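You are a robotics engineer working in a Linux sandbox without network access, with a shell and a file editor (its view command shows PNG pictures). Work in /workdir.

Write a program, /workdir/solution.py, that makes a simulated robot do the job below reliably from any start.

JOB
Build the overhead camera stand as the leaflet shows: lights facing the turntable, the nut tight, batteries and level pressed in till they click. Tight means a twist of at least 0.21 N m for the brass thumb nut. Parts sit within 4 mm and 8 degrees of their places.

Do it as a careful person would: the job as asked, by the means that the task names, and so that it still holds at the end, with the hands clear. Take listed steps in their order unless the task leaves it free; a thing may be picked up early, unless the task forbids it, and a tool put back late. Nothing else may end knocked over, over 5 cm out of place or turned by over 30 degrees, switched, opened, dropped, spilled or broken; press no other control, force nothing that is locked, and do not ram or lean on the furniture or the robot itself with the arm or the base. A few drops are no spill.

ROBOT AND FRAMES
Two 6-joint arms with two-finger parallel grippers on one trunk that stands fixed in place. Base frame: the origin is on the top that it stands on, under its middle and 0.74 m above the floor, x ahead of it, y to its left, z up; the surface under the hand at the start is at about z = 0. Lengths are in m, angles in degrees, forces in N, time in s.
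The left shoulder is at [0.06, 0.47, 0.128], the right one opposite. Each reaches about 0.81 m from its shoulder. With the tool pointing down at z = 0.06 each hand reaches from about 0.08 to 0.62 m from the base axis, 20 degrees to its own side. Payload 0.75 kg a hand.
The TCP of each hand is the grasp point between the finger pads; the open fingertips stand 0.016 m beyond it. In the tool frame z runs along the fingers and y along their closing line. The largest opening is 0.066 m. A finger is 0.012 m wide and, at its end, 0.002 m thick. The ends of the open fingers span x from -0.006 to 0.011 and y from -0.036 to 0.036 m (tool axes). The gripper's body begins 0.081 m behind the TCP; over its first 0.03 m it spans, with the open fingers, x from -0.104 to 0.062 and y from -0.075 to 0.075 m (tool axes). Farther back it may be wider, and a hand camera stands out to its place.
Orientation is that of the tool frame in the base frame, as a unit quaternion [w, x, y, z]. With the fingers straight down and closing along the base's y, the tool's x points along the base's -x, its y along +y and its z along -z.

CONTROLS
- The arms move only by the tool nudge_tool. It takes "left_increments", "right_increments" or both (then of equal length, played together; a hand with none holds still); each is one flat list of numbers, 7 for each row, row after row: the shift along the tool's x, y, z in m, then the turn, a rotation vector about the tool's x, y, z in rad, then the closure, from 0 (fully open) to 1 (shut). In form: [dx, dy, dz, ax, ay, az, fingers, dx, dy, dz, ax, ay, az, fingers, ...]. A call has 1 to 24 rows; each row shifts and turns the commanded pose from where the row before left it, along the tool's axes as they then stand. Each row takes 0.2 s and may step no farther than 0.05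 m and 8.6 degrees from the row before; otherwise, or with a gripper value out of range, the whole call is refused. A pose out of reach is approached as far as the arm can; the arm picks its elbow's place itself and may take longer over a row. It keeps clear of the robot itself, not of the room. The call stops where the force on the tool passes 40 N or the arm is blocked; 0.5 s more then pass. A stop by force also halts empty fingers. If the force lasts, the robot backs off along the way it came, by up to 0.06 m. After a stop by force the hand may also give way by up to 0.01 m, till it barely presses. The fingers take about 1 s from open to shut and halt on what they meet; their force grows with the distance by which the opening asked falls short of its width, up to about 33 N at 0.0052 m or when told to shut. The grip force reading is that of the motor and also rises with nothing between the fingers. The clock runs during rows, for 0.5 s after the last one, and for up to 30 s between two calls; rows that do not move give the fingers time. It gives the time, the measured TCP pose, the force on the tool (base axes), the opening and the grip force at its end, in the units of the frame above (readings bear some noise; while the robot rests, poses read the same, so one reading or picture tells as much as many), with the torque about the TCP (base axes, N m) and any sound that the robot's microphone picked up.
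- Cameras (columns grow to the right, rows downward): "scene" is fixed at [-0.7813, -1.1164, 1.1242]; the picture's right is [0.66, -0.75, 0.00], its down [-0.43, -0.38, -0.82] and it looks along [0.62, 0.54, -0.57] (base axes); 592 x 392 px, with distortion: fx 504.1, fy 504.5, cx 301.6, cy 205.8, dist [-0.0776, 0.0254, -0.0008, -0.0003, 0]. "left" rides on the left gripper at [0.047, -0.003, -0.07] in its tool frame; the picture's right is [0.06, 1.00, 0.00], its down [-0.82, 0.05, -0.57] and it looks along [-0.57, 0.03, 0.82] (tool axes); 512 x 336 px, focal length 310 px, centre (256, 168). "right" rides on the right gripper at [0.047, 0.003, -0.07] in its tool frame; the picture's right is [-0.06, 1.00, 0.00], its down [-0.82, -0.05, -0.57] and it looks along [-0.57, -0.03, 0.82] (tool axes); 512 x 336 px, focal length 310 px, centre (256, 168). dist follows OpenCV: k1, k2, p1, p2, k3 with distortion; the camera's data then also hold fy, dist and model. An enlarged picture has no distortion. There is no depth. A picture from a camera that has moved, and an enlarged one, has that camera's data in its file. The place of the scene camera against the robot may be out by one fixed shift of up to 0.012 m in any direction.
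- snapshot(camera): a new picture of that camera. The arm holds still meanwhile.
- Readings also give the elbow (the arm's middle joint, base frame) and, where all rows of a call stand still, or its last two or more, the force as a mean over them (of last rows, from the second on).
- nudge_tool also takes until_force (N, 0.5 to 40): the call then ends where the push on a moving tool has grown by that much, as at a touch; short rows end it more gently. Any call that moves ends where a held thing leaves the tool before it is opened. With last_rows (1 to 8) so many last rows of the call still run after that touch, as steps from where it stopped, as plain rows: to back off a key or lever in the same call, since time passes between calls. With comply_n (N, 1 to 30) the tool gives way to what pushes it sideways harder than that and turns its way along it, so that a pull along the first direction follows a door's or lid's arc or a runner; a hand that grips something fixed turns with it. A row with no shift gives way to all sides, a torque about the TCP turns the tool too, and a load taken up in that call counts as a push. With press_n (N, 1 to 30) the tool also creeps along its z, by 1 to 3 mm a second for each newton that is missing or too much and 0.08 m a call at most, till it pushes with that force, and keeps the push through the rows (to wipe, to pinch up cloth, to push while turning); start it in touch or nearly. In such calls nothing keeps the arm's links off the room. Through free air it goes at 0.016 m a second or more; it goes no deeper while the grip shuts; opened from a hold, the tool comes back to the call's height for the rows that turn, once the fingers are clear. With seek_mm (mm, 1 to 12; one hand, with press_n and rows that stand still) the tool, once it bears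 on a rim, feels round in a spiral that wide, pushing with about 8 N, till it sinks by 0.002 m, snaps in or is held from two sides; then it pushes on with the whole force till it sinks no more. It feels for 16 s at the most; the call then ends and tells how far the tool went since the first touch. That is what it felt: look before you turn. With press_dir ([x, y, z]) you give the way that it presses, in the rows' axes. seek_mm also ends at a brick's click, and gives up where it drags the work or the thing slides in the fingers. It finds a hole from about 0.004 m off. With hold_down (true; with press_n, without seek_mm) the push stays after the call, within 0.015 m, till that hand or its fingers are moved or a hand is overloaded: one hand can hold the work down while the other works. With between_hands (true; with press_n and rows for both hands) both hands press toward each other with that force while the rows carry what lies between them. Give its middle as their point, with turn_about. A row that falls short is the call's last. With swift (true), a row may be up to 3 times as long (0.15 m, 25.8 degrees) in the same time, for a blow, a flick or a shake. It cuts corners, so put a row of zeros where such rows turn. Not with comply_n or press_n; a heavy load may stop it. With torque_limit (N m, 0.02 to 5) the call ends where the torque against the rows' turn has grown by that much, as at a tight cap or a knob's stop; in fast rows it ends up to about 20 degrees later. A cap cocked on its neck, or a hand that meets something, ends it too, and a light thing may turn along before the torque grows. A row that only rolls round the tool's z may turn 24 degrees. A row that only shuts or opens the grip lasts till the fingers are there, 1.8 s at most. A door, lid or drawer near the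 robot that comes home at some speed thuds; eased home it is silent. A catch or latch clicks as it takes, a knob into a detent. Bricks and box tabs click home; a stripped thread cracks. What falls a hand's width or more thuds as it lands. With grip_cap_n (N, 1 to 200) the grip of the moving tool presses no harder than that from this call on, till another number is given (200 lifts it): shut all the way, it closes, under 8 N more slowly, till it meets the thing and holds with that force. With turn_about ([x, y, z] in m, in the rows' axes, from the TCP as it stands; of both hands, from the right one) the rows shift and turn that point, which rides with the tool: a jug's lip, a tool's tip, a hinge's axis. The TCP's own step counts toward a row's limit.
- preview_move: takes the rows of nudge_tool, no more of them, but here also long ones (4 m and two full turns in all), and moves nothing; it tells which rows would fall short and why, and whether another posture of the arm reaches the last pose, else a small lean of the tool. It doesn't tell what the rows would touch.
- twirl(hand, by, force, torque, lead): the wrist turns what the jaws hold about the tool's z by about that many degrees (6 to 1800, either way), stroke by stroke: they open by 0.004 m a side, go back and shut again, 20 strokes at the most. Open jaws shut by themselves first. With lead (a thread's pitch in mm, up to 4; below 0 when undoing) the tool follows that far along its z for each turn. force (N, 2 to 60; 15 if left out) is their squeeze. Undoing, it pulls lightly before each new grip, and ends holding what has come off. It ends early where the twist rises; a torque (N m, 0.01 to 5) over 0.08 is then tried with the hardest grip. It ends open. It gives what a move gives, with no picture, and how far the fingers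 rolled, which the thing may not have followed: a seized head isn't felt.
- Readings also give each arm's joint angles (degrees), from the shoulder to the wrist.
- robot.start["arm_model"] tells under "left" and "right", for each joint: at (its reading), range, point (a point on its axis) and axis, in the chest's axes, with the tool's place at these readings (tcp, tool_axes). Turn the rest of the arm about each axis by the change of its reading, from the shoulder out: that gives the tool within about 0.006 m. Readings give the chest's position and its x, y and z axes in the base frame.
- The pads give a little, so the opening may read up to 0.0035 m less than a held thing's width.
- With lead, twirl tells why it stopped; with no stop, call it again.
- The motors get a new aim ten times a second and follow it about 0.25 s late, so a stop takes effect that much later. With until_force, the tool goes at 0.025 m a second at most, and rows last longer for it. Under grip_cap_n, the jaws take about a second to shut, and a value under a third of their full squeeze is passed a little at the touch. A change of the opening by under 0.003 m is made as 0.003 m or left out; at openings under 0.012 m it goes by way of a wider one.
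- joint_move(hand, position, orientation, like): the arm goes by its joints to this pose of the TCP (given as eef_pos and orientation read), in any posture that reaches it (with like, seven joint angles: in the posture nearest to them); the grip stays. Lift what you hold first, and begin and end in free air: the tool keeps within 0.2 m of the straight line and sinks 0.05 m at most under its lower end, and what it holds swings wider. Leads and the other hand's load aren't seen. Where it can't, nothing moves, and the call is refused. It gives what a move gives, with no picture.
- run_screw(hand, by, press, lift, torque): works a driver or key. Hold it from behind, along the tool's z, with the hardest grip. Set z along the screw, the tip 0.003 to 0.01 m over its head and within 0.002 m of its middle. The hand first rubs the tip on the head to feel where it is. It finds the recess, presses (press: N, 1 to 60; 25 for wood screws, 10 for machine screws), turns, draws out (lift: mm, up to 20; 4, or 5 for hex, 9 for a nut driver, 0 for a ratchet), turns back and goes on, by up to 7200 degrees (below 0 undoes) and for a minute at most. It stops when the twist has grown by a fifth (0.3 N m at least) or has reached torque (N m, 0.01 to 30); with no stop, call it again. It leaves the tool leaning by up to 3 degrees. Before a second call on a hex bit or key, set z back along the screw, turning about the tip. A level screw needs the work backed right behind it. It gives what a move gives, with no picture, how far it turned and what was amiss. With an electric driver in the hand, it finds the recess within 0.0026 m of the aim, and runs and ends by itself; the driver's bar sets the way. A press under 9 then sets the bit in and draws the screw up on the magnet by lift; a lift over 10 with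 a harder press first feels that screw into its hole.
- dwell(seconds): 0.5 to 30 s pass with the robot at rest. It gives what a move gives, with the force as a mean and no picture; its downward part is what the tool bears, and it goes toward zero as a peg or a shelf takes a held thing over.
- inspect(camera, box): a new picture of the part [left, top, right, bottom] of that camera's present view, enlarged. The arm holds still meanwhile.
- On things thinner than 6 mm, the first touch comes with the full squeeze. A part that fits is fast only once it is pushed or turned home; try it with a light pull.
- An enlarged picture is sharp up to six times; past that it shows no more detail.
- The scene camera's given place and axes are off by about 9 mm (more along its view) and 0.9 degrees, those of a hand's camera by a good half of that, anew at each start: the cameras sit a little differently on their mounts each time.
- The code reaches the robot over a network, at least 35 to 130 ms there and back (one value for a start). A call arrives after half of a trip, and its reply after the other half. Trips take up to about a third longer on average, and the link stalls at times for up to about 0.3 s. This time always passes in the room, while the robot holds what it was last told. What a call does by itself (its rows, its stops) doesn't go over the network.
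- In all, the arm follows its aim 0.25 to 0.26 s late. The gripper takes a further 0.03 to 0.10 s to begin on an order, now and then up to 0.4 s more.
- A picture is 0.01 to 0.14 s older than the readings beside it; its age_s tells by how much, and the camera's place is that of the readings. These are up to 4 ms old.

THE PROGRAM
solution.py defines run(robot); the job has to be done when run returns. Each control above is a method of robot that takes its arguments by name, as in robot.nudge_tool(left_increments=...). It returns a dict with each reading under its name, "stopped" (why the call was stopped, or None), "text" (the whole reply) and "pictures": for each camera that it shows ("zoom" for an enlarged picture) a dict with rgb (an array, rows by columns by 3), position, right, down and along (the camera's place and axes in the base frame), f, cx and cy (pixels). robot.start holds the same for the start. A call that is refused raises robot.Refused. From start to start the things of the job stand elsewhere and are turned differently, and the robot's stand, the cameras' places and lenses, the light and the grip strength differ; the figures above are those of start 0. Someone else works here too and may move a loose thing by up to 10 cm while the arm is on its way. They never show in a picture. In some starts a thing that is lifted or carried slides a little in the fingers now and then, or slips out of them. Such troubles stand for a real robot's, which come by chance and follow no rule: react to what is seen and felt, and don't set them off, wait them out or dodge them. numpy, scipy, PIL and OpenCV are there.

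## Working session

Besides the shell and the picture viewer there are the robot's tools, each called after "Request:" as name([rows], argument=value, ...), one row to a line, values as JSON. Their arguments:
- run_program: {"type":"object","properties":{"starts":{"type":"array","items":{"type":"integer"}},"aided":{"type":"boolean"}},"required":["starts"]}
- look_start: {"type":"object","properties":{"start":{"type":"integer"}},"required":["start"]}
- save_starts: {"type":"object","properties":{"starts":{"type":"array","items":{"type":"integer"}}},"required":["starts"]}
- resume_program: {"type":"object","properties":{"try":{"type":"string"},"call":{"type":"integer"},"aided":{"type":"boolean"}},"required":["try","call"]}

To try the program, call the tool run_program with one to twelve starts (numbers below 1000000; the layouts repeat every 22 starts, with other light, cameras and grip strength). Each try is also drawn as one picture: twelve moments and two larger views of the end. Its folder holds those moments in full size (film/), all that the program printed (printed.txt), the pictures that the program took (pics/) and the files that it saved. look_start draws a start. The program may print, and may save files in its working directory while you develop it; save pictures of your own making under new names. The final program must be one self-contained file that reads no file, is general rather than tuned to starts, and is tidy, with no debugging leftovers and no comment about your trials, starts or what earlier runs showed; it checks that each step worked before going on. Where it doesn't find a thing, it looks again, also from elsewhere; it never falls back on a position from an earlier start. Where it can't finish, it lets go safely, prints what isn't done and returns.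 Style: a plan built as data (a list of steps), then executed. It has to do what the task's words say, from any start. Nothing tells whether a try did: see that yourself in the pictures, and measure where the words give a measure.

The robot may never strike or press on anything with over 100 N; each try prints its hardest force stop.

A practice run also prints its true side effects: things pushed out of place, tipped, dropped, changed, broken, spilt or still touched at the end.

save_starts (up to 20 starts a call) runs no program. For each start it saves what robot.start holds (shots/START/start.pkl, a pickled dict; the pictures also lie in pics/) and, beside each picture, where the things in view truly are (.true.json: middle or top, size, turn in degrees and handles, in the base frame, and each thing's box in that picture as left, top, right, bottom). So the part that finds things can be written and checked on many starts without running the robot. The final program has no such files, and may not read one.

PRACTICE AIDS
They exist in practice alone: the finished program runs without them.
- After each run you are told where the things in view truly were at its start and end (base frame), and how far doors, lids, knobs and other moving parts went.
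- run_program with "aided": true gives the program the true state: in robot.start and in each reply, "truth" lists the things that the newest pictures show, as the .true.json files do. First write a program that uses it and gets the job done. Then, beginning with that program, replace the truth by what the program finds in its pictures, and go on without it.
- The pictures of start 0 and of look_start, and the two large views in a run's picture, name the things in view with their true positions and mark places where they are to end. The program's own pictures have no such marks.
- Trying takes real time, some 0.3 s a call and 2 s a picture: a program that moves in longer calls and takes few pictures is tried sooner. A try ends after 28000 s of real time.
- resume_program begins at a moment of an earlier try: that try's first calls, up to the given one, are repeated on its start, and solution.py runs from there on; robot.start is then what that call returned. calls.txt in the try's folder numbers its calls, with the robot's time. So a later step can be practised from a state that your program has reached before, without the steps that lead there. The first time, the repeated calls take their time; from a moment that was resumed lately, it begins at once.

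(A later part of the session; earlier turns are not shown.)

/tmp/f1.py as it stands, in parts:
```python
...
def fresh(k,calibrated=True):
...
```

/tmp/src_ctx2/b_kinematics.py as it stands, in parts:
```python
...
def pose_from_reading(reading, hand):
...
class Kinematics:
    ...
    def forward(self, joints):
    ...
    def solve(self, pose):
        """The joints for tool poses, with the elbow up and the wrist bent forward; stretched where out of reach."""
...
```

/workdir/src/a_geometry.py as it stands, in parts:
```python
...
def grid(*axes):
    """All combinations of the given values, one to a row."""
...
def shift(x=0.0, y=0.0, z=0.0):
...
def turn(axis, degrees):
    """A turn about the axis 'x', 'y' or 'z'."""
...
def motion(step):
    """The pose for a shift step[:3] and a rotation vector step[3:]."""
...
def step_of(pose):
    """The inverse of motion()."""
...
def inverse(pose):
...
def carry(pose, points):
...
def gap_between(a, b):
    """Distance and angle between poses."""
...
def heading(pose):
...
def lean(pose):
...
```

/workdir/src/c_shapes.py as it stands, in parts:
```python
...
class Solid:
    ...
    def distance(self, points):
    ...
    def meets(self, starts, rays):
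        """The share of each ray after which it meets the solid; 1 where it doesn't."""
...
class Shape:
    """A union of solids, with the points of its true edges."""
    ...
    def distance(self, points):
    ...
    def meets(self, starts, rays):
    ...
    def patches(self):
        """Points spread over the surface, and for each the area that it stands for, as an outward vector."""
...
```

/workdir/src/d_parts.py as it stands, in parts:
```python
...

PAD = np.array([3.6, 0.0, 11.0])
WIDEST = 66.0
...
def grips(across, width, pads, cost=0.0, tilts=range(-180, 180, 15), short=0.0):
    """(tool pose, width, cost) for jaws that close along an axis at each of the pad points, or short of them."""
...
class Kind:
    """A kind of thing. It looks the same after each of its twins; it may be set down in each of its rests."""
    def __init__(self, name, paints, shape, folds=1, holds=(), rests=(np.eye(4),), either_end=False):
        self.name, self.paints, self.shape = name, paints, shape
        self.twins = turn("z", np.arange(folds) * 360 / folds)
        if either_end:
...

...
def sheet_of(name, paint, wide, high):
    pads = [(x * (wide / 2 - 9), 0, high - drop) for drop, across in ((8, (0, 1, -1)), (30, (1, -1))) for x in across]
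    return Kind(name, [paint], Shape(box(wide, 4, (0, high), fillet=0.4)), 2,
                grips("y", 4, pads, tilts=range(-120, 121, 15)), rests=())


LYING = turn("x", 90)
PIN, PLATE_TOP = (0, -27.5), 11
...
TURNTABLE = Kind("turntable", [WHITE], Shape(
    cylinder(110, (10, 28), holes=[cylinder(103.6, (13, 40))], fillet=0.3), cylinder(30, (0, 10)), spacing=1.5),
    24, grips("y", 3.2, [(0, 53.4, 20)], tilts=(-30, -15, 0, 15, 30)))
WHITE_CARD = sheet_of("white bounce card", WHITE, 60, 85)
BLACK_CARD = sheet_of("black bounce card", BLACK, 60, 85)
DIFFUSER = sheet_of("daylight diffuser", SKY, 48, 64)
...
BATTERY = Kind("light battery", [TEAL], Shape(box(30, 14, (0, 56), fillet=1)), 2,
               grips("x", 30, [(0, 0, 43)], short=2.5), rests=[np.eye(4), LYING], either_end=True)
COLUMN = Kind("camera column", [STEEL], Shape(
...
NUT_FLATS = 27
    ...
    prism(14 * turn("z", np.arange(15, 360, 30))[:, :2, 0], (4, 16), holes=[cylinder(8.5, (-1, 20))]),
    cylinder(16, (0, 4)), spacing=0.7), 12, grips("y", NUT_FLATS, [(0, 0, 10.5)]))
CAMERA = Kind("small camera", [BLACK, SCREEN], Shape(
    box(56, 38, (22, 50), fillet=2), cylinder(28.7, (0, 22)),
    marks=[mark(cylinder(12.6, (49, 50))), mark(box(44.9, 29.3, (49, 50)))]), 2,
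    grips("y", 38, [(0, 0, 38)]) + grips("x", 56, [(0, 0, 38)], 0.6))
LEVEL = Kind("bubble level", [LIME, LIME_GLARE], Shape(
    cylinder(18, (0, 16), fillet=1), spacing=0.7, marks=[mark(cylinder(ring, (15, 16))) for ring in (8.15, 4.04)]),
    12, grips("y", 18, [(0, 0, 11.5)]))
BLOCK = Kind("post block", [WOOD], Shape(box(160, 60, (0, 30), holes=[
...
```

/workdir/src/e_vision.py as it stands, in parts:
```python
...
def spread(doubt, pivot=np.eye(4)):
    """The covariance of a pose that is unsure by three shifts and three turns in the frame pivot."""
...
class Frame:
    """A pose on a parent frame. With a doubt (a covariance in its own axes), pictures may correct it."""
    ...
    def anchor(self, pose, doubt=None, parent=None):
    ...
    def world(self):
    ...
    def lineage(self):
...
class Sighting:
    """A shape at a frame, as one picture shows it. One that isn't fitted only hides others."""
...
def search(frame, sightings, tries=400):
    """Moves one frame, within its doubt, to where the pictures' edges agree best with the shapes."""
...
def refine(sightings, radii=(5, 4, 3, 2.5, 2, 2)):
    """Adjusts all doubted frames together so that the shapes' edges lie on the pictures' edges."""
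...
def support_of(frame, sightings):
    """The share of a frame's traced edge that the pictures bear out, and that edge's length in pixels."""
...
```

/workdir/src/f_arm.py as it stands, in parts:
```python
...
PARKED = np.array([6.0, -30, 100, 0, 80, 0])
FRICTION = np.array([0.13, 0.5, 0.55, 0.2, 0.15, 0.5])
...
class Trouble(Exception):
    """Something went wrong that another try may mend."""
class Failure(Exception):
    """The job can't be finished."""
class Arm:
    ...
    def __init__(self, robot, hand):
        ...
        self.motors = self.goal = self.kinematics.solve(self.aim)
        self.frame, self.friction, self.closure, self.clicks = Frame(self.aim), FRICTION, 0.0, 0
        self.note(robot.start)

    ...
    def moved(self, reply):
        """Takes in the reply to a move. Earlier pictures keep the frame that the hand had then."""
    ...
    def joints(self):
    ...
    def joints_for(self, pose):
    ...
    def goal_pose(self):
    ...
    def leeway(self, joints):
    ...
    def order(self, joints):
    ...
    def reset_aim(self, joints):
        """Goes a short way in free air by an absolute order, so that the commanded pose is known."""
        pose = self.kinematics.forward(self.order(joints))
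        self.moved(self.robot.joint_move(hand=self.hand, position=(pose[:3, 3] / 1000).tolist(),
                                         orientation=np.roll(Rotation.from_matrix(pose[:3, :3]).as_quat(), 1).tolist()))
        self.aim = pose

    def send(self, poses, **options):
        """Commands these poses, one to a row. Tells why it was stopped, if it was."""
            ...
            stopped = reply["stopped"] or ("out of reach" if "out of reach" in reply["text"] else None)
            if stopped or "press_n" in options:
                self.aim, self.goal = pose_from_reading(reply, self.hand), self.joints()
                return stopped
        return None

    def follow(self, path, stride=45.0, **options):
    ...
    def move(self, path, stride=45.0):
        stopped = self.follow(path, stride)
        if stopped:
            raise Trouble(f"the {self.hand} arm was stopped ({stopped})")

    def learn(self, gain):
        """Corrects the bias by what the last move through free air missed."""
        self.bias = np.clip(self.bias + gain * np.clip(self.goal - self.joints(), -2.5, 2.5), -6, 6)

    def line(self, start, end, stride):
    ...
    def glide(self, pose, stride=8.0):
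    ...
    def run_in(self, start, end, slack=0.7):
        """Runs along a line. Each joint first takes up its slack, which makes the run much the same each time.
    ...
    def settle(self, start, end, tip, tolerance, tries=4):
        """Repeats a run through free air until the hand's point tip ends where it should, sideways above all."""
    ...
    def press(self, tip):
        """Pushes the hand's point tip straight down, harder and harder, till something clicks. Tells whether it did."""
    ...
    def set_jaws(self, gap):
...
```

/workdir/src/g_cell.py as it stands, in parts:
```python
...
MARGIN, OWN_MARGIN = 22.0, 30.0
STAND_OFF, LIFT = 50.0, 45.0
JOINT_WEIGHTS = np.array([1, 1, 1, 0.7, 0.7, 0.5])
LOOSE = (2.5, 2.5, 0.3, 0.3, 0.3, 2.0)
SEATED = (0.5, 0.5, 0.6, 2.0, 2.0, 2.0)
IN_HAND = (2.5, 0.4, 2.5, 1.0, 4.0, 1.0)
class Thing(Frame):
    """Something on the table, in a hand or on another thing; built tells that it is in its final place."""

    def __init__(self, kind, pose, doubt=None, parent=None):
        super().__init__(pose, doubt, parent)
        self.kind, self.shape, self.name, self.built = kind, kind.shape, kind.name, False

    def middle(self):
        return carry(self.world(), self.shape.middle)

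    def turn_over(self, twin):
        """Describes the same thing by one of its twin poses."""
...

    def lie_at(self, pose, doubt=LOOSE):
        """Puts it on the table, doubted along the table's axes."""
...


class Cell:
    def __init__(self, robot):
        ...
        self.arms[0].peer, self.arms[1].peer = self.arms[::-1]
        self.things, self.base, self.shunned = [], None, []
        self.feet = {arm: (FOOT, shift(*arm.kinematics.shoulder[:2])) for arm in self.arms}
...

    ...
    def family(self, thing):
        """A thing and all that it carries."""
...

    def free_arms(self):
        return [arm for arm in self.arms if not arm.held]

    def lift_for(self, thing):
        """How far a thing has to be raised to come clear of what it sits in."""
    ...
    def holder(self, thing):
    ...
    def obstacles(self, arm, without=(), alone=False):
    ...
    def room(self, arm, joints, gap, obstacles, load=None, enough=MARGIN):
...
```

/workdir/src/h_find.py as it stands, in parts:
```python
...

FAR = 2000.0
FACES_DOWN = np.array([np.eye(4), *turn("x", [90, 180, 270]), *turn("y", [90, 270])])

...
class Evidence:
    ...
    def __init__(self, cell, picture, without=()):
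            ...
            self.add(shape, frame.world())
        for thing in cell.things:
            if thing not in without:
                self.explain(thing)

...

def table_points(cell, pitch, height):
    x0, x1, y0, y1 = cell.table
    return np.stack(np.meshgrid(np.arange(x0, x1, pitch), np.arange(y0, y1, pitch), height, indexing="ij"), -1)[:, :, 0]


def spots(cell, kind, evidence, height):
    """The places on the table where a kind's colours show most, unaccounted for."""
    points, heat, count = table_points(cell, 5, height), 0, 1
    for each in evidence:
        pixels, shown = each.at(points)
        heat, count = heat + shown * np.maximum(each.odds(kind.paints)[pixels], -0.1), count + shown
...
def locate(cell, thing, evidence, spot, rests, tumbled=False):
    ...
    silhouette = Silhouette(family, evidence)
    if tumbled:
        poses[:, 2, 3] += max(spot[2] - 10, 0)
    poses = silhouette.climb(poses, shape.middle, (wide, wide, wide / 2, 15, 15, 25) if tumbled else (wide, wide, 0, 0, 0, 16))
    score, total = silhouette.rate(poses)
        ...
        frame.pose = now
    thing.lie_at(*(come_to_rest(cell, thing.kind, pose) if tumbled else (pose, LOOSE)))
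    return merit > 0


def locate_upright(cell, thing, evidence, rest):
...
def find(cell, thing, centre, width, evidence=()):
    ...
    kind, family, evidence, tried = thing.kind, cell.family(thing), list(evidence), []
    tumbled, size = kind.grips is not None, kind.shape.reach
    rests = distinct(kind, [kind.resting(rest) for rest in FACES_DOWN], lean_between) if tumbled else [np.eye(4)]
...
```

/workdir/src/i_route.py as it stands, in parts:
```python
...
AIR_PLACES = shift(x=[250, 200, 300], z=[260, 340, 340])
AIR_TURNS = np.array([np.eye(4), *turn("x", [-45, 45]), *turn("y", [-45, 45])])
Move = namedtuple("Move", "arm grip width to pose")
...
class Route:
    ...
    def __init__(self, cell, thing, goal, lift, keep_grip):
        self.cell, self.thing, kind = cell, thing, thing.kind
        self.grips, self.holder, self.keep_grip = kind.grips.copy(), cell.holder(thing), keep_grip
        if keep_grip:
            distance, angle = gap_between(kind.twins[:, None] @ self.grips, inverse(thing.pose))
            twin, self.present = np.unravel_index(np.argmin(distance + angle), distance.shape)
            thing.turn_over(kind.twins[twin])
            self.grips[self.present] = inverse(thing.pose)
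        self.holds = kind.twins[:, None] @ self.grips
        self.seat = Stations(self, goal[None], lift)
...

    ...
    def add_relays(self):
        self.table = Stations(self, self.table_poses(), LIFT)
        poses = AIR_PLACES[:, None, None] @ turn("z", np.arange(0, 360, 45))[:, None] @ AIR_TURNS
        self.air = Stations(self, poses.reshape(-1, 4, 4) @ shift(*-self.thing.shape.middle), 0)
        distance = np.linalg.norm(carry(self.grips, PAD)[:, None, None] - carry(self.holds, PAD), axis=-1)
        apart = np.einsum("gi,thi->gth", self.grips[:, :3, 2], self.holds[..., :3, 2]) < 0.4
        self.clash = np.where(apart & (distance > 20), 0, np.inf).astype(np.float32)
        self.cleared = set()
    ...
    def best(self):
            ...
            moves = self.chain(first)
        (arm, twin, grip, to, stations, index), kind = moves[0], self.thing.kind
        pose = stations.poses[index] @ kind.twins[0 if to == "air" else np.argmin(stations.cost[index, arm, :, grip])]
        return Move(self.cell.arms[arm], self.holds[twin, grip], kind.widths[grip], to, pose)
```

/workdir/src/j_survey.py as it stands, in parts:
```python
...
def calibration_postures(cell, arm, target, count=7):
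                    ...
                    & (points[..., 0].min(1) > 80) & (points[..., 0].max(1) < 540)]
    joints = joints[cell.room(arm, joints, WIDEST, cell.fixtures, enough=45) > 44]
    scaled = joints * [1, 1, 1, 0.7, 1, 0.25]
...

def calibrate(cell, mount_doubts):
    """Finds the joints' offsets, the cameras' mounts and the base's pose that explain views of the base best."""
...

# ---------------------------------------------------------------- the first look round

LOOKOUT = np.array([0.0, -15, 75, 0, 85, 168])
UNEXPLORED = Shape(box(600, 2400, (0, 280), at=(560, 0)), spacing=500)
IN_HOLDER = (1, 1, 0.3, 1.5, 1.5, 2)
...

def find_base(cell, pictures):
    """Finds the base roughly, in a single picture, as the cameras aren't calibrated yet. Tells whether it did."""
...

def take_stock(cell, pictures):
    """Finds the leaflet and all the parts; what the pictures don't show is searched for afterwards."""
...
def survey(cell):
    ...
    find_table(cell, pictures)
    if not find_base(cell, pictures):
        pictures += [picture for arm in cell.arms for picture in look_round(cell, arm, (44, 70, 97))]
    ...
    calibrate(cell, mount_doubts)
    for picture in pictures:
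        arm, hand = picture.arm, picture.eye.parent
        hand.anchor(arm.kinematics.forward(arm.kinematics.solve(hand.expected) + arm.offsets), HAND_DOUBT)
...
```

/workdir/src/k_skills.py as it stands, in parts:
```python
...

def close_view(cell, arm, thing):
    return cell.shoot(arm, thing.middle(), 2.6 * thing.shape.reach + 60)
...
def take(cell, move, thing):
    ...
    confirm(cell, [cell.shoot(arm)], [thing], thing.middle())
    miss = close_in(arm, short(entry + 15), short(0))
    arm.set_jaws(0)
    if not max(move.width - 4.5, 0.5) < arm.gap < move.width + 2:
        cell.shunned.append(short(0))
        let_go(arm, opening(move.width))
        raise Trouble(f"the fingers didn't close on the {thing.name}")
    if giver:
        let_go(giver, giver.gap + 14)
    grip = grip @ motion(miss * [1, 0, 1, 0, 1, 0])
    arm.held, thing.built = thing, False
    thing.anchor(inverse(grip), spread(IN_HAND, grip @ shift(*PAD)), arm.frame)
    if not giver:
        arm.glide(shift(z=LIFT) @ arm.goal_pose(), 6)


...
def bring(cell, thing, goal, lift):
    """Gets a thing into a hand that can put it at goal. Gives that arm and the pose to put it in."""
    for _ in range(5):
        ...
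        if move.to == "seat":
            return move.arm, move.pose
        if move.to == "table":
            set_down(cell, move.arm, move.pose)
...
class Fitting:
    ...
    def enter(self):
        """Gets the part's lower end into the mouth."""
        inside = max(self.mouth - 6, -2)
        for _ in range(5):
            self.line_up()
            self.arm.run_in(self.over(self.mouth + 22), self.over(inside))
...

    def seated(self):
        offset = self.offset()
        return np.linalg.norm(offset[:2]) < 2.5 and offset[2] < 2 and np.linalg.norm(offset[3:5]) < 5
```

```bash
cd /workdir && python3 - <<'E'
s=open('src/j_survey.py').read()
a=s.index('def calibrate('); b=s.index('# ---------------------------------------------------------------- the first look round')
s=s[:a]+'''def guess_base(cell, picture):
    """Poses of the base, either way round, that cover its colour in a picture."""
    view = Evidence(cell, picture, cell.things)
    spot = next(spots(cell, BASE, [view], PLATE_TOP), cell.base.middle())
    poses = shift(*spot[:2]) @ turn("z", np.arange(0, 180, 30))
    pose = Silhouette([cell.base], [view]).climb(poses, BASE.shape.middle, (50, 50, 0, 0, 0, 16))[0]
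    return [Frame(pose @ turn("z", flip), spread((10, 10, 22, 3, 3, 5))) for flip in (0, 180)]


def sight_base(picture, guesses):
    """Fits each guess at the base to a picture. Gives the best one, or None if the picture bears out none."""
    picture.eye.parent.anchor(picture.eye.parent.pose)
    supports = []
    for guess in guesses:
        sightings = [Sighting(picture, shape, frame, frame is guess) for shape, frame in picture.bodies + [(BASE.shape, guess)]]
        search(guess, sightings, 900)
        refine(sightings)
        supports.append(support_of(guess, sightings)[0])
    return guesses[np.argmax(supports)] if max(supports) > 0.66 else None


def calibrate(cell, mount_doubts):
    """Finds the joints' offsets, the cameras' mounts and the base's pose that explain views of the base best."""
    base, mounts = cell.base, [arm.mount for arm in cell.arms]
    mount_weights = [np.linalg.inv(np.linalg.cholesky(cov + spread([0.3] * 3 + [0.2] * 3))) for cov in mount_doubts]
    values, fixes = np.zeros(28), []

    def unpack(values):
        return values[:12].reshape(2, 6), values[12:24].reshape(2, 6), shift(*values[24:27]) @ turn("z", values[27])

    def misfit(values):
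        offsets, slips, pose = unpack(values)
        errors = [offsets.ravel() / 2.5, values[26:27], *map(np.dot, mount_weights, slips)]
        for k, motors, seen, weight in fixes:
            eye = cell.arms[k].kinematics.forward(motors + offsets[k]) @ mounts[k] @ motion(slips[k])
            errors.append(weight @ step_of(inverse(eye @ seen) @ pose))
        return np.concatenate(errors)

    for k, arm in enumerate(cell.arms):
        found = 0
        for posture in calibration_postures(cell, arm, base.middle()):
            cell.travel(arm, posture)
            picture = cell.shoot(arm, base.middle(), 430 if found else 680)
            eye, doubt = picture.eye.world(), np.repeat([12, 2.5], 3) / (1 + 0.6 * min(found, 2))
            guesses = [Frame(base.pose, spread(doubt, inverse(base.pose) @ eye))] if fixes else []
            fix = sight_base(picture, guesses + ([] if found else guess_base(cell, picture)))
            if not fix:
                continue
            if not fixes:
                values[24:] = *fix.pose[:2, 3], 0, heading(fix.pose)
            cov = fix.cov + spread([0.4] * 3 + [0.07] * 3, inverse(fix.pose) @ eye)
            fixes.append((k, arm.motors, inverse(eye) @ fix.pose, np.linalg.inv(np.linalg.cholesky(cov))))
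            found, values = found + 1, least_squares(misfit, values, loss="soft_l1").x
            offsets, slips, base.pose = unpack(values)
            for each, offset, mount, slip in zip(cell.arms, offsets, mounts, slips):
                each.goal = each.goal + offset - each.offsets
                each.offsets, each.mount = offset, mount @ motion(slip)
                each.frame.anchor(each.kinematics.forward(each.joints()), HAND_DOUBT)
        if found < 3:
            raise Failure(f"the {arm.hand} camera doesn't make out the base")
        cell.travel(arm, PARKED)
    base.lie_at(base.pose, (1, 1, 0.2, 0.05, 0.05, 0.3))


'''+s[b:]
s=s.replace("cell.room(arm, joints, WIDEST, cell.fixtures, enough=45)","cell.room(arm, joints, WIDEST, cell.obstacles(arm, alone=True), enough=45)")
s=s.replace('UNEXPLORED = Shape(box(600, 2400, (0, 280), at=(560, 0)), spacing=500)','UNEXPLORED = Kind("unexplored space", [], Shape(box(600, 2400, (0, 280), at=(560, 0)), spacing=500))')
a=s.index('def find_base('); b=s.index('def take_stock(')
s=s[:a]+'''def spot_base(cell, pictures):
    """Where the base's colour shows most in pictures from arms that aren't calibrated yet, or None."""
    return next(spots(cell, BASE, [Evidence(cell, picture) for picture in pictures], PLATE_TOP), None)


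'''+s[b:]
a=s.index('    if not find_base(cell, pictures):'); b=s.index('    for picture in pictures:\n        arm, hand')
s=s[:a]+'''    spot = spot_base(cell, pictures)
    if spot is None:
        spot = spot_base(cell, [picture for arm in cell.arms for picture in look_round(cell, arm, (44, 70, 97))])
    if spot is None:
        raise Failure("the stand's base is nowhere to be seen")
    cell.base, cell.things = Thing(BASE, shift(*spot[:2])), [Thing(UNEXPLORED, np.eye(4))]
    calibrate(cell, mount_doubts)
    cell.base.built, cell.things = True, [cell.base]
'''+s[b:]
open('src/j_survey.py','w').write(s)
E
cat > /tmp/f4.py <<'E'
exec(open('/tmp/f1.py').read().split("if __name__")[0])
for k in map(int,sys.argv[1:]):
    ref,cell,sv,cal=fresh(k,False)
    for a in cell.arms: balance(cell,a,[p for p in sv if p.arm is a])
    find_table(cell,sv); spot=spot_base(cell,sv); print(k,'spot err',(spot-ref.base.middle())[:2].round(),end=' ')
    cell.base=Thing(BASE,shift(*spot[:2]))
    for p in [cal[i] for i in (0,2,4,7,9,11)]:
        t=time.time(); G=guess_base(cell,p); g0=G[0].pose
        fix=sight_base(p,G); sup=[]
        for g in G:
            S=[Sighting(p,sh,fr,fr is g) for sh,fr in p.bodies+[(BASE.shape,g)]]; refine(S,(2,)); sup.append(support_of(g,S)[0])
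        print('| %s %s'%(np.round(sup,2),'%.0f/%.0f'%gap_between(fix.pose,ref.base.pose) if fix else None),end=' ')
    print('%.1fs'%(time.time()-t))
E
export OMP_NUM_THREADS=1; (python3 /tmp/f4.py 0 1 2 3 4 > /tmp/o1 2>&1 & python3 /tmp/f4.py 5 6 7 8 9 > /tmp/o2 2>&1; wait); cat /tmp/o1 /tmp/o2
```

```text
0 spot err [-5. 21.] | [0.61 0.83] 18/6 | [0.53 0.85] 23/6 | [0.56 0.92] 20/6 | [0.56 0.87] 40/4 | [0.53 0.9 ] 31/3 | [0.53 0.89] 34/4 0.5s
1 spot err [ 9. -9.] | [0.59 0.82] 14/2 | [0.49 0.79] 13/2 | [0.43 0.84] 16/2 | [0.76 0.53] 32/3 | [0.59 0.88] 25/4 | [0.57 0.83] 30/4 0.5s
2 spot err [-5. -0.] | [0.59 0.84] 23/3 | [0.51 0.72] 18/3 | [0.56 0.9 ] 21/2 | [0.58 0.87] 9/1 | [0.55 0.93] 6/1 | [0.46 0.82] 6/1 0.5s
3 spot err [-22.  -6.] | [0.78 0.62] 31/6 | [0.7  0.46] 45/7 | [0.59 0.86] 35/7 | [0.56 0.93] 33/3 | [0.88 0.66] 30/3 | [0.9  0.66] 32/3 0.5s
4 spot err [-14. -20.] | [0.51 0.93] 25/3 | [0.58 0.81] 22/3 | [0.52 0.84] 25/3 | [0.51 0.83] 12/3 | [0.46 0.8 ] 19/4 | [0.53 0.88] 19/3 0.5s
5 spot err [ 2. -1.] | [0.74 0.48] 41/6 | [0.85 0.61] 16/6 | [0.77 0.5 ] 13/6 | [0.84 0.63] 17/2 | [0.91 0.56] 19/1 | [0.87 0.48] 17/2 0.5s
6 spot err [-2.  3.] | [0.54 0.77] 20/3 | [0.57 0.88] 28/3 | [0.61 0.85] 20/3 | [0.55 0.88] 13/1 | [0.51 0.92] 12/1 | [0.55 0.83] 8/2 0.5s
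7 spot err [12. -6.] | [0.56 0.84] 35/3 | [0.6  0.93] 19/3 | [0.55 0.92] 18/2 | [0.55 0.88] 18/2 | [0.54 0.93] 7/2 | [0.54 0.94] 15/2 0.5s
8 spot err [  5. -28.] | [0.58 0.8 ] 22/3 | [0.54 0.78] 18/3 | [0.67 0.88] 22/4 | [0.56 0.8 ] 4/2 | [0.53 0.86] 10/2 | [0.54 0.77] 15/3 0.5s
9 spot err [-7.  6.] | [0.61 0.87] 32/3 | [0.54 0.86] 29/4 | [0.52 0.93] 25/3 | [0.59 0.92] 5/2 | [0.43 0.89] 16/3 | [0.46 0.85] 7/2 0.5s
```

```bash
cd /workdir && cat runs/025_start3/solution.py; grep -h -A1 "  take " runs/*/log.txt | grep -E "take " | wc -l; for f in runs/*/log.txt; do awk '/  take /{n=$2" "$3} /took gap/{print n, $3}' $f; done | sort | uniq -c | awk '{k=$2" "$3; a[k]=a[k]" "$4} END{for(k in a) print k, a[k]}'; grep -h "left the tool" runs/*/log.txt | cut -c1-260 | head -5
```

```text
import sys; sys.path.insert(0,'/workdir/tools')
from harness import *
import traceback
def run(robot):
    spy=Spy(robot); cell=truth_start(spy); done={'base':cell.base}
    checkpoint(spy,'cal',(cell,done))
    try:
      for step in [PLAN[i] for i in (11,12,13,14,15)]:
        log('##',step.title,spy.t); on=done[step.on]
        goal=on.world()@step.seat
        th=min([t for t in cell.things if t.kind is step.kind and not t.built],key=lambda t:np.linalg.norm(t.middle()-goal[:3,3]))
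        arm,pose=core.bring(cell,th,goal,step.mouth+30)
        seat=Frame(inverse(on.world())@pose,parent=on)
        f=Fitting(cell,arm,seat,step.mouth)
        cell.travel(arm,arm.kinematics.solve(f.over(step.mouth+30)))
        checkpoint(spy,step.title+'_near',(cell,done,f))
        f.enter(); f.lower(step.catch)
        if step.finish=='click': arm.press(PAD)
        f.release(step.catch if step.finish=='tighten' else 0)
        if step.finish=='tighten': checkpoint(spy,'nut_on',(cell,done,f)); core.tighten(cell,th,step.seat)
        log('  SEATED',f.seated(),f.offset())
        found=th.pose@inverse(seat.pose)@step.seat
        th.anchor(step.seat,spread(SEATED),on); th.built=True; done[step.title]=th
        if step.kind is not NUT: th.pose=found
        checkpoint(spy,step.title.replace(' ','_'),(cell,done))
    except Exception: log(traceback.format_exc())
53
panel light  55.0 55.1 55.199999999999996
camera arm  %.0f'%(180-lean(th.world()@m.grip)),'pad',carry(m.grip,PAD).round(0),'call',cell.robot.n); 29.2 29.3
turntable right  2.0
white bounce  2.8 3.0
small camera  37.400000000000006
light battery  %.0f'%(180-lean(th.world()@m.grip)),'pad',carry(m.grip,PAD).round(0),'call',cell.robot.n); 28.9
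daylight diffuser  2.3
camera column  19.5 19.599999999999998
light post  10.7 10.8 10.9
turntable left  3.0
black bounce  2.8 3.0
brass thumb  26.3 26.5 26.9
   ! 260 nudge_tool stopped in row 2 (left hand): the held thing left the tool; the commanded pose is now the measured one left joints allow a turn about the tool's z of: [330.0, -10.0]|stopped in row 2 (left hand): the held thing left the tool; the commanded 
   ! 264 nudge_tool stopped in row 8 (left hand): the held thing left the tool; the commanded pose is now the measured one left joints allow a turn about the tool's z of: [330.0, -10.0]|stopped in row 8 (left hand): the held thing left the tool; the commanded 
core.Trouble: the left arm was stopped (stopped in row 8 (left hand): the held thing left the tool; the commanded pose is now the measured one)
   ! 153 nudge_tool stopped in row 6 (left hand): the held thing left the tool; the commanded pose is now the measured one left joints allow a turn about the tool's z of: [110.0, -230.0]|stopped in row 6 (left hand): the held thing left the tool; the commanded
core.Trouble: the left arm was stopped (stopped in row 6 (left hand): the held thing left the tool; the commanded pose is now the measured one)
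```

```bash
cd /workdir && python3 - <<'E'
import re
def sub(path, pairs):
    s=open(path).read()
    for a,b in pairs:
        assert s.count(a)==1,(path,a,s.count(a))
        s=s.replace(a,b)
    open(path,'w').write(s)

sub('src/d_parts.py',[
('''    return Kind(name, [paint], Shape(box(wide, 4, (0, high), fillet=0.4)), 2,
                grips("y", 4, pads, tilts=range(-120, 121, 15)), rests=())
''','''    by_edges = [grip for slant in range(-30, 31, 15) for grip in grips(
        "x", wide, [(0, 0, share * high) for share in (0.5, 0.65, 0.35)], 3, [90 + slant], 4 + 0.09 * abs(slant))]
    return Kind(name, [paint], Shape(box(wide, 4, (0, high), fillet=0.4)), 2,
                grips("y", 4, pads, tilts=range(-120, 121, 15)) + by_edges, rests=(), either_end=True)
'''),
('''    24, grips("y", 3.2, [(0, 53.4, 20)], tilts=(-30, -15, 0, 15, 30)))''',
 '''    24, grips("y", 3.2, [(0, 53.4, 20)], tilts=range(-30, 31, 15)) + grips("y", 30, [(0, 0, 2.5)], 1, (150, 165, 180)))'''),
('''               grips("x", 30, [(0, 0, 43)], short=2.5), rests=[np.eye(4), LYING], either_end=True)''',
 '''               grips("x", 30, [(0, 0, 43)], short=2.5) + grips("y", 14, [(0, 0, 43)], 2),
               rests=[np.eye(4), LYING], either_end=True)'''),
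('''12, grips("y", NUT_FLATS, [(0, 0, 10.5)]))''','''12, grips("y", NUT_FLATS, [(0, 0, 10.5)]), rests=[np.eye(4), LYING])'''),
('''grips("x", 56, [(0, 0, 38)], 0.6))''','''grips("x", 56, [(0, 0, 38)], 0.6), rests=[np.eye(4), LYING, turn("y", 90)])'''),
('''    12, grips("y", 18, [(0, 0, 11.5)]))''','''    12, grips("y", 18, [(0, 0, 11.5)]), rests=[np.eye(4), LYING])'''),
])

sub('src/f_arm.py',[
('''self.frame, self.friction, self.closure, self.clicks = Frame(self.aim), FRICTION, 0.0, 0''',
 '''self.frame, self.friction, self.closure, self.clicks = Frame(self.aim), FRICTION, 0.0, 0
        self.held_gap, self.adrift = 0.0, True'''),
('''        pose = self.kinematics.forward(self.order(joints))
        self.moved(self.robot.joint_move(hand=self.hand, position=(pose[:3, 3] / 1000).tolist(),
                                         orientation=np.roll(Rotation.from_matrix(pose[:3, :3]).as_quat(), 1).tolist()))
        self.aim = pose
''','''        order = self.order(joints)
        pose = self.kinematics.forward(order)
        self.moved(self.robot.joint_move(hand=self.hand, position=(pose[:3, 3] / 1000).tolist(),
                                         orientation=np.roll(Rotation.from_matrix(pose[:3, :3]).as_quat(), 1).tolist(),
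                                         like=np.insert(order, 2, 0).tolist()))
        self.aim, self.adrift = pose, False
'''),
('''            if stopped or "press_n" in options:
                self.aim, self.goal = pose_from_reading(reply, self.hand), self.joints()
                return stopped
        return None
''','''            if stopped:
                self.aim, self.goal, self.adrift = pose_from_reading(reply, self.hand), self.joints(), True
                return stopped
            if any(arm.held and arm.gap < arm.held_gap / 2 for arm in (self, self.peer)):
                return "the held thing slipped"
        return None
'''),
])

sub('src/g_cell.py',[
('''        self.kind, self.shape, self.name, self.built = kind, kind.shape, kind.name, False
''','''        self.kind, self.shape, self.name, self.built = kind, kind.shape, kind.name, False
        self.twins = kind.twins[lean(kind.twins) < 90]
'''),
('''    """Something on the table, in a hand or on another thing; built tells that it is in its final place."""''',
 '''    """Something on the table, in a hand or on another thing; built tells that it is in its final place.

    As long as it is known which end was up, that end stays up.
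    """'''),
('''        self.things, self.base, self.shunned = [], None, []''','''        self.things, self.base, self.shunned, self.lost = [], None, [], {}'''),
('''    def free_arms(self):''','''    def lose(self, thing):
        """Notes that a thing has to be searched for; so have the parts on it, if it may have fallen over."""
        places = {each: each.middle() for each in (self.family(thing) if thing.kind.tumbles else [thing])}
        self.lost.update(places)
        for each in places:
            each.built = each is self.base
            each.lie_at(shift(z=-FAR))

    def free_arms(self):'''),
('''STAND_OFF, LIFT = 50.0, 45.0''','''STAND_OFF, LIFT, FAR = 50.0, 45.0, 2000.0'''),
])
sub('src/d_parts.py',[('''        self.name, self.paints, self.shape = name, paints, shape
''','''        self.name, self.paints, self.shape, self.tumbles = name, paints, shape, bool(holds)
''')])

sub('src/h_find.py',[
('FAR = 2000.0\n',''),
('''def table_points(cell, pitch, height):
    x0, x1, y0, y1 = cell.table
    return np.stack(np.meshgrid(np.arange(x0, x1, pitch), np.arange(y0, y1, pitch), height, indexing="ij"), -1)[:, :, 0]
''','''def table_points(cell, pitch, height):
    """A grid of points that high over the table and the things on it."""
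    x0, x1, y0, y1 = cell.table
    points = np.stack(np.meshgrid(np.arange(x0, x1, pitch), np.arange(y0, y1, pitch), 300.0, indexing="ij"), -1)[:, :, 0]
    starts, fall = points.reshape(-1, 3), np.ones(points.size // 3)
    for thing in cell.things:
        back = inverse(thing.world())
        fall = np.minimum(fall, thing.shape.meets(carry(back, starts), np.broadcast_to(-300 * back[:3, 2], starts.shape)))
    return points + (height - 300 * fall.reshape(*points.shape[:2], 1)) * UP
'''),
('''    if tumbled:
        poses[:, 2, 3] += max(spot[2] - 10, 0)
''','''    if tumbled and spot[2] > 18:
        poses = np.concatenate([poses, shift(z=spot[2] - 12) @ poses])
'''),
('''    thing.lie_at(*(come_to_rest(cell, thing.kind, pose) if tumbled else (pose, LOOSE)))
''','''    thing.lie_at(*(come_to_rest(cell, thing.kind, pose) if tumbled else (pose, LOOSE)))
    if tumbled or lean(pose) > 45:
        thing.twins = thing.kind.twins
'''),
('''    for thing in cell.things:
        hope *= thing.shape.distance(carry(inverse(thing.world()), points)) > 0
''',''),
('''    tumbled, size = kind.grips is not None, kind.shape.reach''','''    tumbled, size = kind.tumbles, kind.shape.reach'''),
])

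sub('src/i_route.py',[
('''AIR_TURNS = np.array([np.eye(4), *turn("x", [-45, 45]), *turn("y", [-45, 45])])''',
 '''AIR_TURNS = np.array([np.eye(4), *turn("x", [-90, -45, 45, 90]), *turn("y", [-90, -45, 45, 90])])'''),
('''gap_between(kind.twins[:, None] @ self.grips, inverse(thing.pose))''','''gap_between(thing.twins[:, None] @ self.grips, inverse(thing.pose))'''),
('''thing.turn_over(kind.twins[twin])''','''thing.turn_over(thing.twins[twin])'''),
('''self.holds = kind.twins[:, None] @ self.grips''','''self.holds = thing.twins[:, None] @ self.grips'''),
('''        self.cell, self.thing, kind = cell, thing, thing.kind
        self.grips, self.holder, self.keep_grip = kind.grips.copy(), cell.holder(thing), keep_grip''',
'''        self.cell, self.thing = cell, thing
        self.grips, self.holder, self.keep_grip = thing.kind.grips.copy(), cell.holder(thing), keep_grip'''),
('''        self.table = Stations(self, self.table_poses(), LIFT)
''','''        self.table = Stations(self, self.table_poses(), LIFT)
        self.table.cost[lean(self.table.poses) > 45] += 1
'''),
('''        self.clash = np.where(apart & (distance > 20), 0, np.inf).astype(np.float32)''',
'''        crossed = np.abs(np.einsum("gi,thi->gth", self.grips[:, :3, 1], self.holds[..., :3, 1])) < 0.3
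        self.clash = np.where(apart & (crossed | (distance > 20)), 0, np.inf).astype(np.float32)'''),
('''        (arm, twin, grip, to, stations, index), kind = moves[0], self.thing.kind
        pose = stations.poses[index] @ kind.twins[0 if to == "air" else np.argmin(stations.cost[index, arm, :, grip])]
        return Move(self.cell.arms[arm], self.holds[twin, grip], kind.widths[grip], to, pose)''',
'''        (arm, twin, grip, to, stations, index), thing = moves[0], self.thing
        pose = stations.poses[index] @ thing.twins[0 if to == "air" else np.argmin(stations.cost[index, arm, :, grip])]
        return Move(self.cell.arms[arm], self.holds[twin, grip], thing.kind.widths[grip], to, pose)'''),
])

sub('src/k_skills.py',[
('''    miss = close_in(arm, short(entry + 15), short(0))
    arm.set_jaws(0)
    if not max(move.width - 4.5, 0.5) < arm.gap < move.width + 2:
        cell.shunned.append(short(0))
        let_go(arm, opening(move.width))
        raise Trouble(f"the fingers didn't close on the {thing.name}")
    if giver:
        let_go(giver, giver.gap + 14)
    grip = grip @ motion(miss * [1, 0, 1, 0, 1, 0])
    arm.held, thing.built = thing, False
    thing.anchor(inverse(grip), spread(IN_HAND, grip @ shift(*PAD)), arm.frame)
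    if not giver:
        arm.glide(shift(z=LIFT) @ arm.goal_pose(), 6)
''','''    miss, lift = close_in(arm, short(entry + 15), short(0)), cell.lift_for(thing)
    if not giver and np.ptp(carry(thing.world(), thing.shape.corners)[:, 2]) < 8:
        arm.glide(shift(z=-3.5) @ arm.goal_pose(), 2)
    arm.set_jaws(0)
    if not max(move.width - 4.5, 0.5) < arm.gap < move.width + 2:
        cell.shunned.append(short(0))
        let_go(arm, opening(move.width))
        if not giver:
            cell.lose(thing)
        raise Trouble(f"the fingers didn't close on the {thing.name}")
    grip = grip @ motion(miss * [1, 0, 1, 0, 1, 0])
    arm.held, arm.held_gap, thing.built = thing, arm.gap, False
    thing.anchor(inverse(grip), spread(IN_HAND, grip @ shift(*PAD)), arm.frame)
    if giver:
        let_go(giver, giver.gap + 14)
    else:
        arm.glide(shift(z=lift) @ arm.goal_pose(), 6)
'''),
('''    """Gets a thing into a hand that can put it at goal. Gives that arm and the pose to put it in."""''',
 '''    """Gets a thing into a hand that can put it at goal. Gives that arm."""'''),
('''            return move.arm, move.pose
''','''            thing.turn_over(inverse(move.pose) @ goal)
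            return move.arm
'''),
('''    def seated(self):
        offset = self.offset()
        return np.linalg.norm(offset[:2]) < 2.5 and offset[2] < 2 and np.linalg.norm(offset[3:5]) < 5
''','''
def push_home(cell, thing):
    """Presses on the middle of a thing's top with shut fingers. Tells whether it clicked."""
    top = [(0, 0, thing.shape.high[2])]
    holds = turn("z", np.arange(0, 360, 30))[:, None] @ np.array([grip for grip, _, _ in grips("y", 0, top, 0, (0, 15, 30), 7)])
    hands, choices = (thing.world() @ holds).reshape(-1, 4, 4), []
    for arm in cell.arms:
        room = cell.room(arm, arm.kinematics.solve(hands), 0, cell.obstacles(arm, [thing], alone=True), enough=10)
        choices += zip(reach_cost(arm, hands, LIFT) + np.where(room > 3, -room / 10, np.inf), [arm] * len(hands), hands)
    cost, arm, hand = min(choices, key=lambda choice: choice[0])
    if np.isinf(cost):
        raise Trouble(f"no hand can press the {thing.name}")
    hold = inverse(thing.world()) @ hand

    def over(height):
        return shift(z=height) @ thing.world() @ hold

    cell.travel(arm, arm.kinematics.solve(over(LIFT)))
    confirm(cell, [close_view(cell, arm, thing)], [thing], thing.middle())
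    arm.set_jaws(0)
    arm.settle(over(22), over(4), TIP, 1.0)
    arm.run_in(over(22), over(-3))
    clicked = arm.press(TIP)
    thing.anchor(thing.pose, spread((0.8, 0.8, 6, 1.5, 1.5, 2)), thing.parent)
    arm.glide(shift(z=LIFT) @ arm.goal_pose())
    examine(cell, thing)
    return clicked
'''),
('''def close_view(cell, arm, thing):''','''def examine(cell, thing):
    """Fits a thing to fresh pictures from two sides; it has to be there."""
    points, pictures = carry(thing.world(), thing.shape.patches[0][::5]), []
    for _ in range(2):
        pictures += filter(None, [cell.observe(cell.free_arms(), points, pictures, 2.6 * thing.shape.reach + 90)])
    confirm(cell, pictures + [cell.shoot(arm) for arm in cell.arms if arm.held is thing], [thing], thing.middle())


def close_view(cell, arm, thing):'''),
('''        inside = max(self.mouth - 6, -2)
        for _ in range(5):''','''        inside = max(self.mouth - 6, -2)
        self.cell.travel(self.arm, self.arm.kinematics.solve(self.over(self.mouth + 30)))
        for _ in range(5):'''),
])
sub('src/d_parts.py',[('PAD = np.array([3.6, 0.0, 11.0])','PAD, TIP = np.array([[3.6, 0.0, 11.0], [3.6, 0.0, 15.6]])')])
E
cat > src/m_mend.py <<'E'
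# ---------------------------------------------------------------- mending what went wrong

SLID_IN_HAND = (7, 0.5, 7, 1.5, 18, 1.5)


def withdraw(cell, arm):
    """Takes a hand out of a tight place, upward or along its fingers, whichever leaves more room."""
    arm.strain = np.zeros(6)
    if not arm.held and arm.closure == 1:
        arm.set_jaws(arm.gap + 12)
    obstacles, share = cell.obstacles(arm), np.linspace(0, 1, 7)
    ways = [shift(z=up * share) @ arm.goal_pose() @ shift(z=-back * share) for up, back in ((55, 0), (0, 50), (35, 35))]
    rooms = [cell.room(arm, arm.joints_for(way), arm.gap, obstacles, arm.held) for way in ways]
    if rooms[0][0] < 15:
        worth = [room.sum() - 200 * (arm.leeway(arm.joints_for(way[-1])) < -2) for room, way in zip(rooms, ways)]
        arm.glide(ways[np.argmax(worth)][-1])
    if arm.adrift:
        arm.reset_aim(arm.goal)


def lay_aside(cell, arm):
    """Lets go of the held thing, turned as it is, just over the nearest free place on the table."""
    thing, hand, (x0, x1, y0, y1) = arm.held, arm.frame.pose, cell.table
    points = np.vstack([carry(hand, np.vstack([LOWEST_POINTS, TIP])), carry(thing.world(), thing.kind.cloud.points)])
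    places = grid(np.arange(x0 + 80, x1 - 80, 25), np.arange(y0 + 80, y1 - 80, 25), [6 - points[:, 2].min()])
    moves = places - [*thing.middle()[:2], 0]
    hands = shift(*moves[np.argsort(np.linalg.norm(moves, axis=1))].T) @ hand
    hands = hands[np.isfinite(reach_cost(arm, shift(z=10) @ hands, LIFT))]
    hands = hands[cell.room(arm, arm.kinematics.solve(hands), arm.gap + 14, cell.obstacles(arm)[1:], thing, 25) > 24]
    if len(hands):
        cell.travel(arm, arm.kinematics.solve(shift(z=LIFT) @ hands[0]))
        arm.glide(hands[0])
    cell.lose(thing)
    let_go(arm, arm.gap + 14)


def check_grip(cell, arm):
    """Finds out whether a hand still holds its thing."""
    arm.send([arm.aim] * 3)
    arm.held_gap = arm.gap
    if arm.gap < 1:
        cell.lose(arm.held)
        arm.held = None


def retrace(cell, thing):
    """Looks again for a thing that seemed to be missing, and first for what it stands on."""
    arm = cell.holder(thing)
    if arm:
        pad = inverse(thing.pose) @ shift(*PAD)
        thing.anchor(thing.pose, spread(SLID_IN_HAND, pad), arm.frame)
        try:
            examine(cell, thing)
            thing.anchor(thing.pose, spread(IN_HAND, inverse(thing.pose) @ shift(*PAD)), arm.frame)
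        except Missing:
            lay_aside(cell, arm)
        return
    try:
        for each in thing.lineage()[::-1]:
            if each is thing and not thing.built:
                raise Missing(thing)
            examine(cell, each)
    except Missing as missing:
        cell.lose(missing.thing)


def mend(cell, trouble):
    """Frees the hands after a trouble and finds out where everything is."""
    for arm in cell.arms:
        if arm.held:
            check_grip(cell, arm)
    for arm in cell.arms:
        withdraw(cell, arm)
    if isinstance(trouble, Missing) and trouble.thing not in cell.lost:
        retrace(cell, trouble.thing)
    for thing, place in list(cell.lost.items()):
        find(cell, thing, place, 110)
        del cell.lost[thing]
E
cat > src/q_run.py <<'E'
# ---------------------------------------------------------------- carrying the plan out

MOST_TROUBLES = 12


class Job:
    def __init__(self, robot):
        self.cell, self.parts, self.clicked = Cell(robot), {}, set()

    def undone(self):
        return [step for step in PLAN if step.title not in self.parts or not self.parts[step.title].built]

    def seat_of(self, step):
        return Frame(step.seat, None, self.cell.base if step.on == "base" else self.parts[step.on])

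    def part_for(self, step):
        """Of two like parts, a step takes the one on the side of its seat."""
        if step.title not in self.parts:
            side = (self.seat_of(step).world() - self.cell.base.world() @ shift(*PIN))[1, 3]
            spare = [thing for thing in self.cell.things if thing.kind is step.kind and thing not in self.parts.values()]
            self.parts[step.title] = max(spare, key=lambda thing: side * thing.middle()[1])
        return self.parts[step.title]

    def height_in_seat(self, step):
        """How high a step's part stands over its place; infinite if it isn't in line with it, or still held."""
        thing, seat = self.part_for(step), self.seat_of(step).world()
        twin = thing.twins[np.argmin(angle_between(thing.world() @ thing.twins, seat))]
        offset = step_of(inverse(seat) @ thing.world() @ twin)
        turned = np.linalg.norm(offset[3:5] if len(thing.twins) >= 12 else offset[3:])
        if self.cell.holder(thing) or np.linalg.norm(offset[:2]) > 2.5 or turned > 7:
            return np.inf
        thing.turn_over(twin)
        return abs(offset[2])

    def put_in(self, step):
        cell, seat = self.cell, self.seat_of(step)
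        arm = bring(cell, self.part_for(step), seat.world(), step.mouth + 30)
        fitting = Fitting(cell, arm, seat, step.mouth)
        cell.shunned.append(fitting.over(0))
        fitting.enter()
        clicks = arm.clicks
        fitting.lower(step.catch)
        if step.finish == "click" and (arm.clicks > clicks or arm.press(PAD)):
            self.clicked.add(step.title)
        fitting.release(step.catch if step.finish == "tighten" else 0)

    def carry_out(self, step):
        """Does what is left to do of a step, and checks that its part then sits in its place."""
        cell, thing, on = self.cell, self.part_for(step), self.seat_of(step).parent
        if self.height_in_seat(step) > step.catch + 2:
            self.clicked.discard(step.title)
            self.put_in(step)
        if self.height_in_seat(step) > step.catch + 2:
            raise Trouble(f"the {step.title} didn't stay in its seat")
        thing.anchor(inverse(on.world()) @ thing.world(), spread(SEATED), on)
        if step.finish == "tighten":
            tighten(cell, thing, step.seat)
        if step.finish == "click" and (step.title not in self.clicked or self.height_in_seat(step) > 1.5):
            push_home(cell, thing)
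        if self.height_in_seat(step) > 2:
            raise Trouble(f"the {step.title} isn't down in its seat")
        thing.built, thing.doubt = True, spread(SEATED)
        thing.expected = step.seat @ turn("z", heading(inverse(step.seat) @ thing.pose) * (len(thing.twins) >= 12))

    def inspect(self):
        """Looks the finished stand over."""
        for step in PLAN:
            if step.kind in (TURNTABLE, WHITE_CARD, BLACK_CARD, DIFFUSER, BATTERY, CAMERA, LEVEL):
                examine(self.cell, self.parts[step.title])

    def work(self):
        """Goes through the plan, mending what goes wrong on the way."""
        trouble, troubles = None, 0
        while troubles <= MOST_TROUBLES:
            try:
                if trouble:
                    mend(self.cell, trouble)
                trouble = None
                while self.undone():
                    self.carry_out(self.undone()[0])
                    troubles, self.cell.shunned = 0, []
                return self.inspect()
            except (Trouble, self.cell.robot.Refused) as caught:
                print("Trouble:", caught)
                trouble, troubles = caught, troubles + 1
        raise Failure(f"too many troubles, the last: {trouble}")

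    def stand_clear(self):
        """Puts down what the hands still hold and parks them."""
        for arm in self.cell.arms:
            try:
                withdraw(self.cell, arm)
                if arm.held:
                    lay_aside(self.cell, arm)
                self.cell.travel(arm, PARKED)
            except (Trouble, self.cell.robot.Refused) as trouble:
                print("Trouble:", trouble)


def run(robot):
    job = Job(robot)
    try:
        survey(job.cell)
        job.work()
    except (Failure, Trouble, robot.Refused) as failure:
        print("Giving up:", failure)
    job.stand_clear()
    left = [step.title for step in job.undone()]
    print("Not done: " + ", ".join(left) if left else "The camera stand is built.")
E
cat > tools/build.py <<'E'
"""concatenate src/*.py into solution.py"""
import glob
head=open('/workdir/src/head.txt').read()
open('/workdir/solution.py','w').write(head+'\n\n'.join(open(f).read() for f in sorted(glob.glob('/workdir/src/[a-z]_*.py'))))
E
cat > src/head.txt <<'E'
"""Builds the overhead camera stand. Lengths are in mm, angles in degrees."""
E
sed -i 's/for arm in cell.arms:\n        arm.move(\[arm.motors/XX/' src/j_survey.py; python3 -c "
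import sys; sys.path.insert(0,'tools'); import core; print('ok', len(core.WHITE_CARD.grips))"
```

```text
ok 200
```

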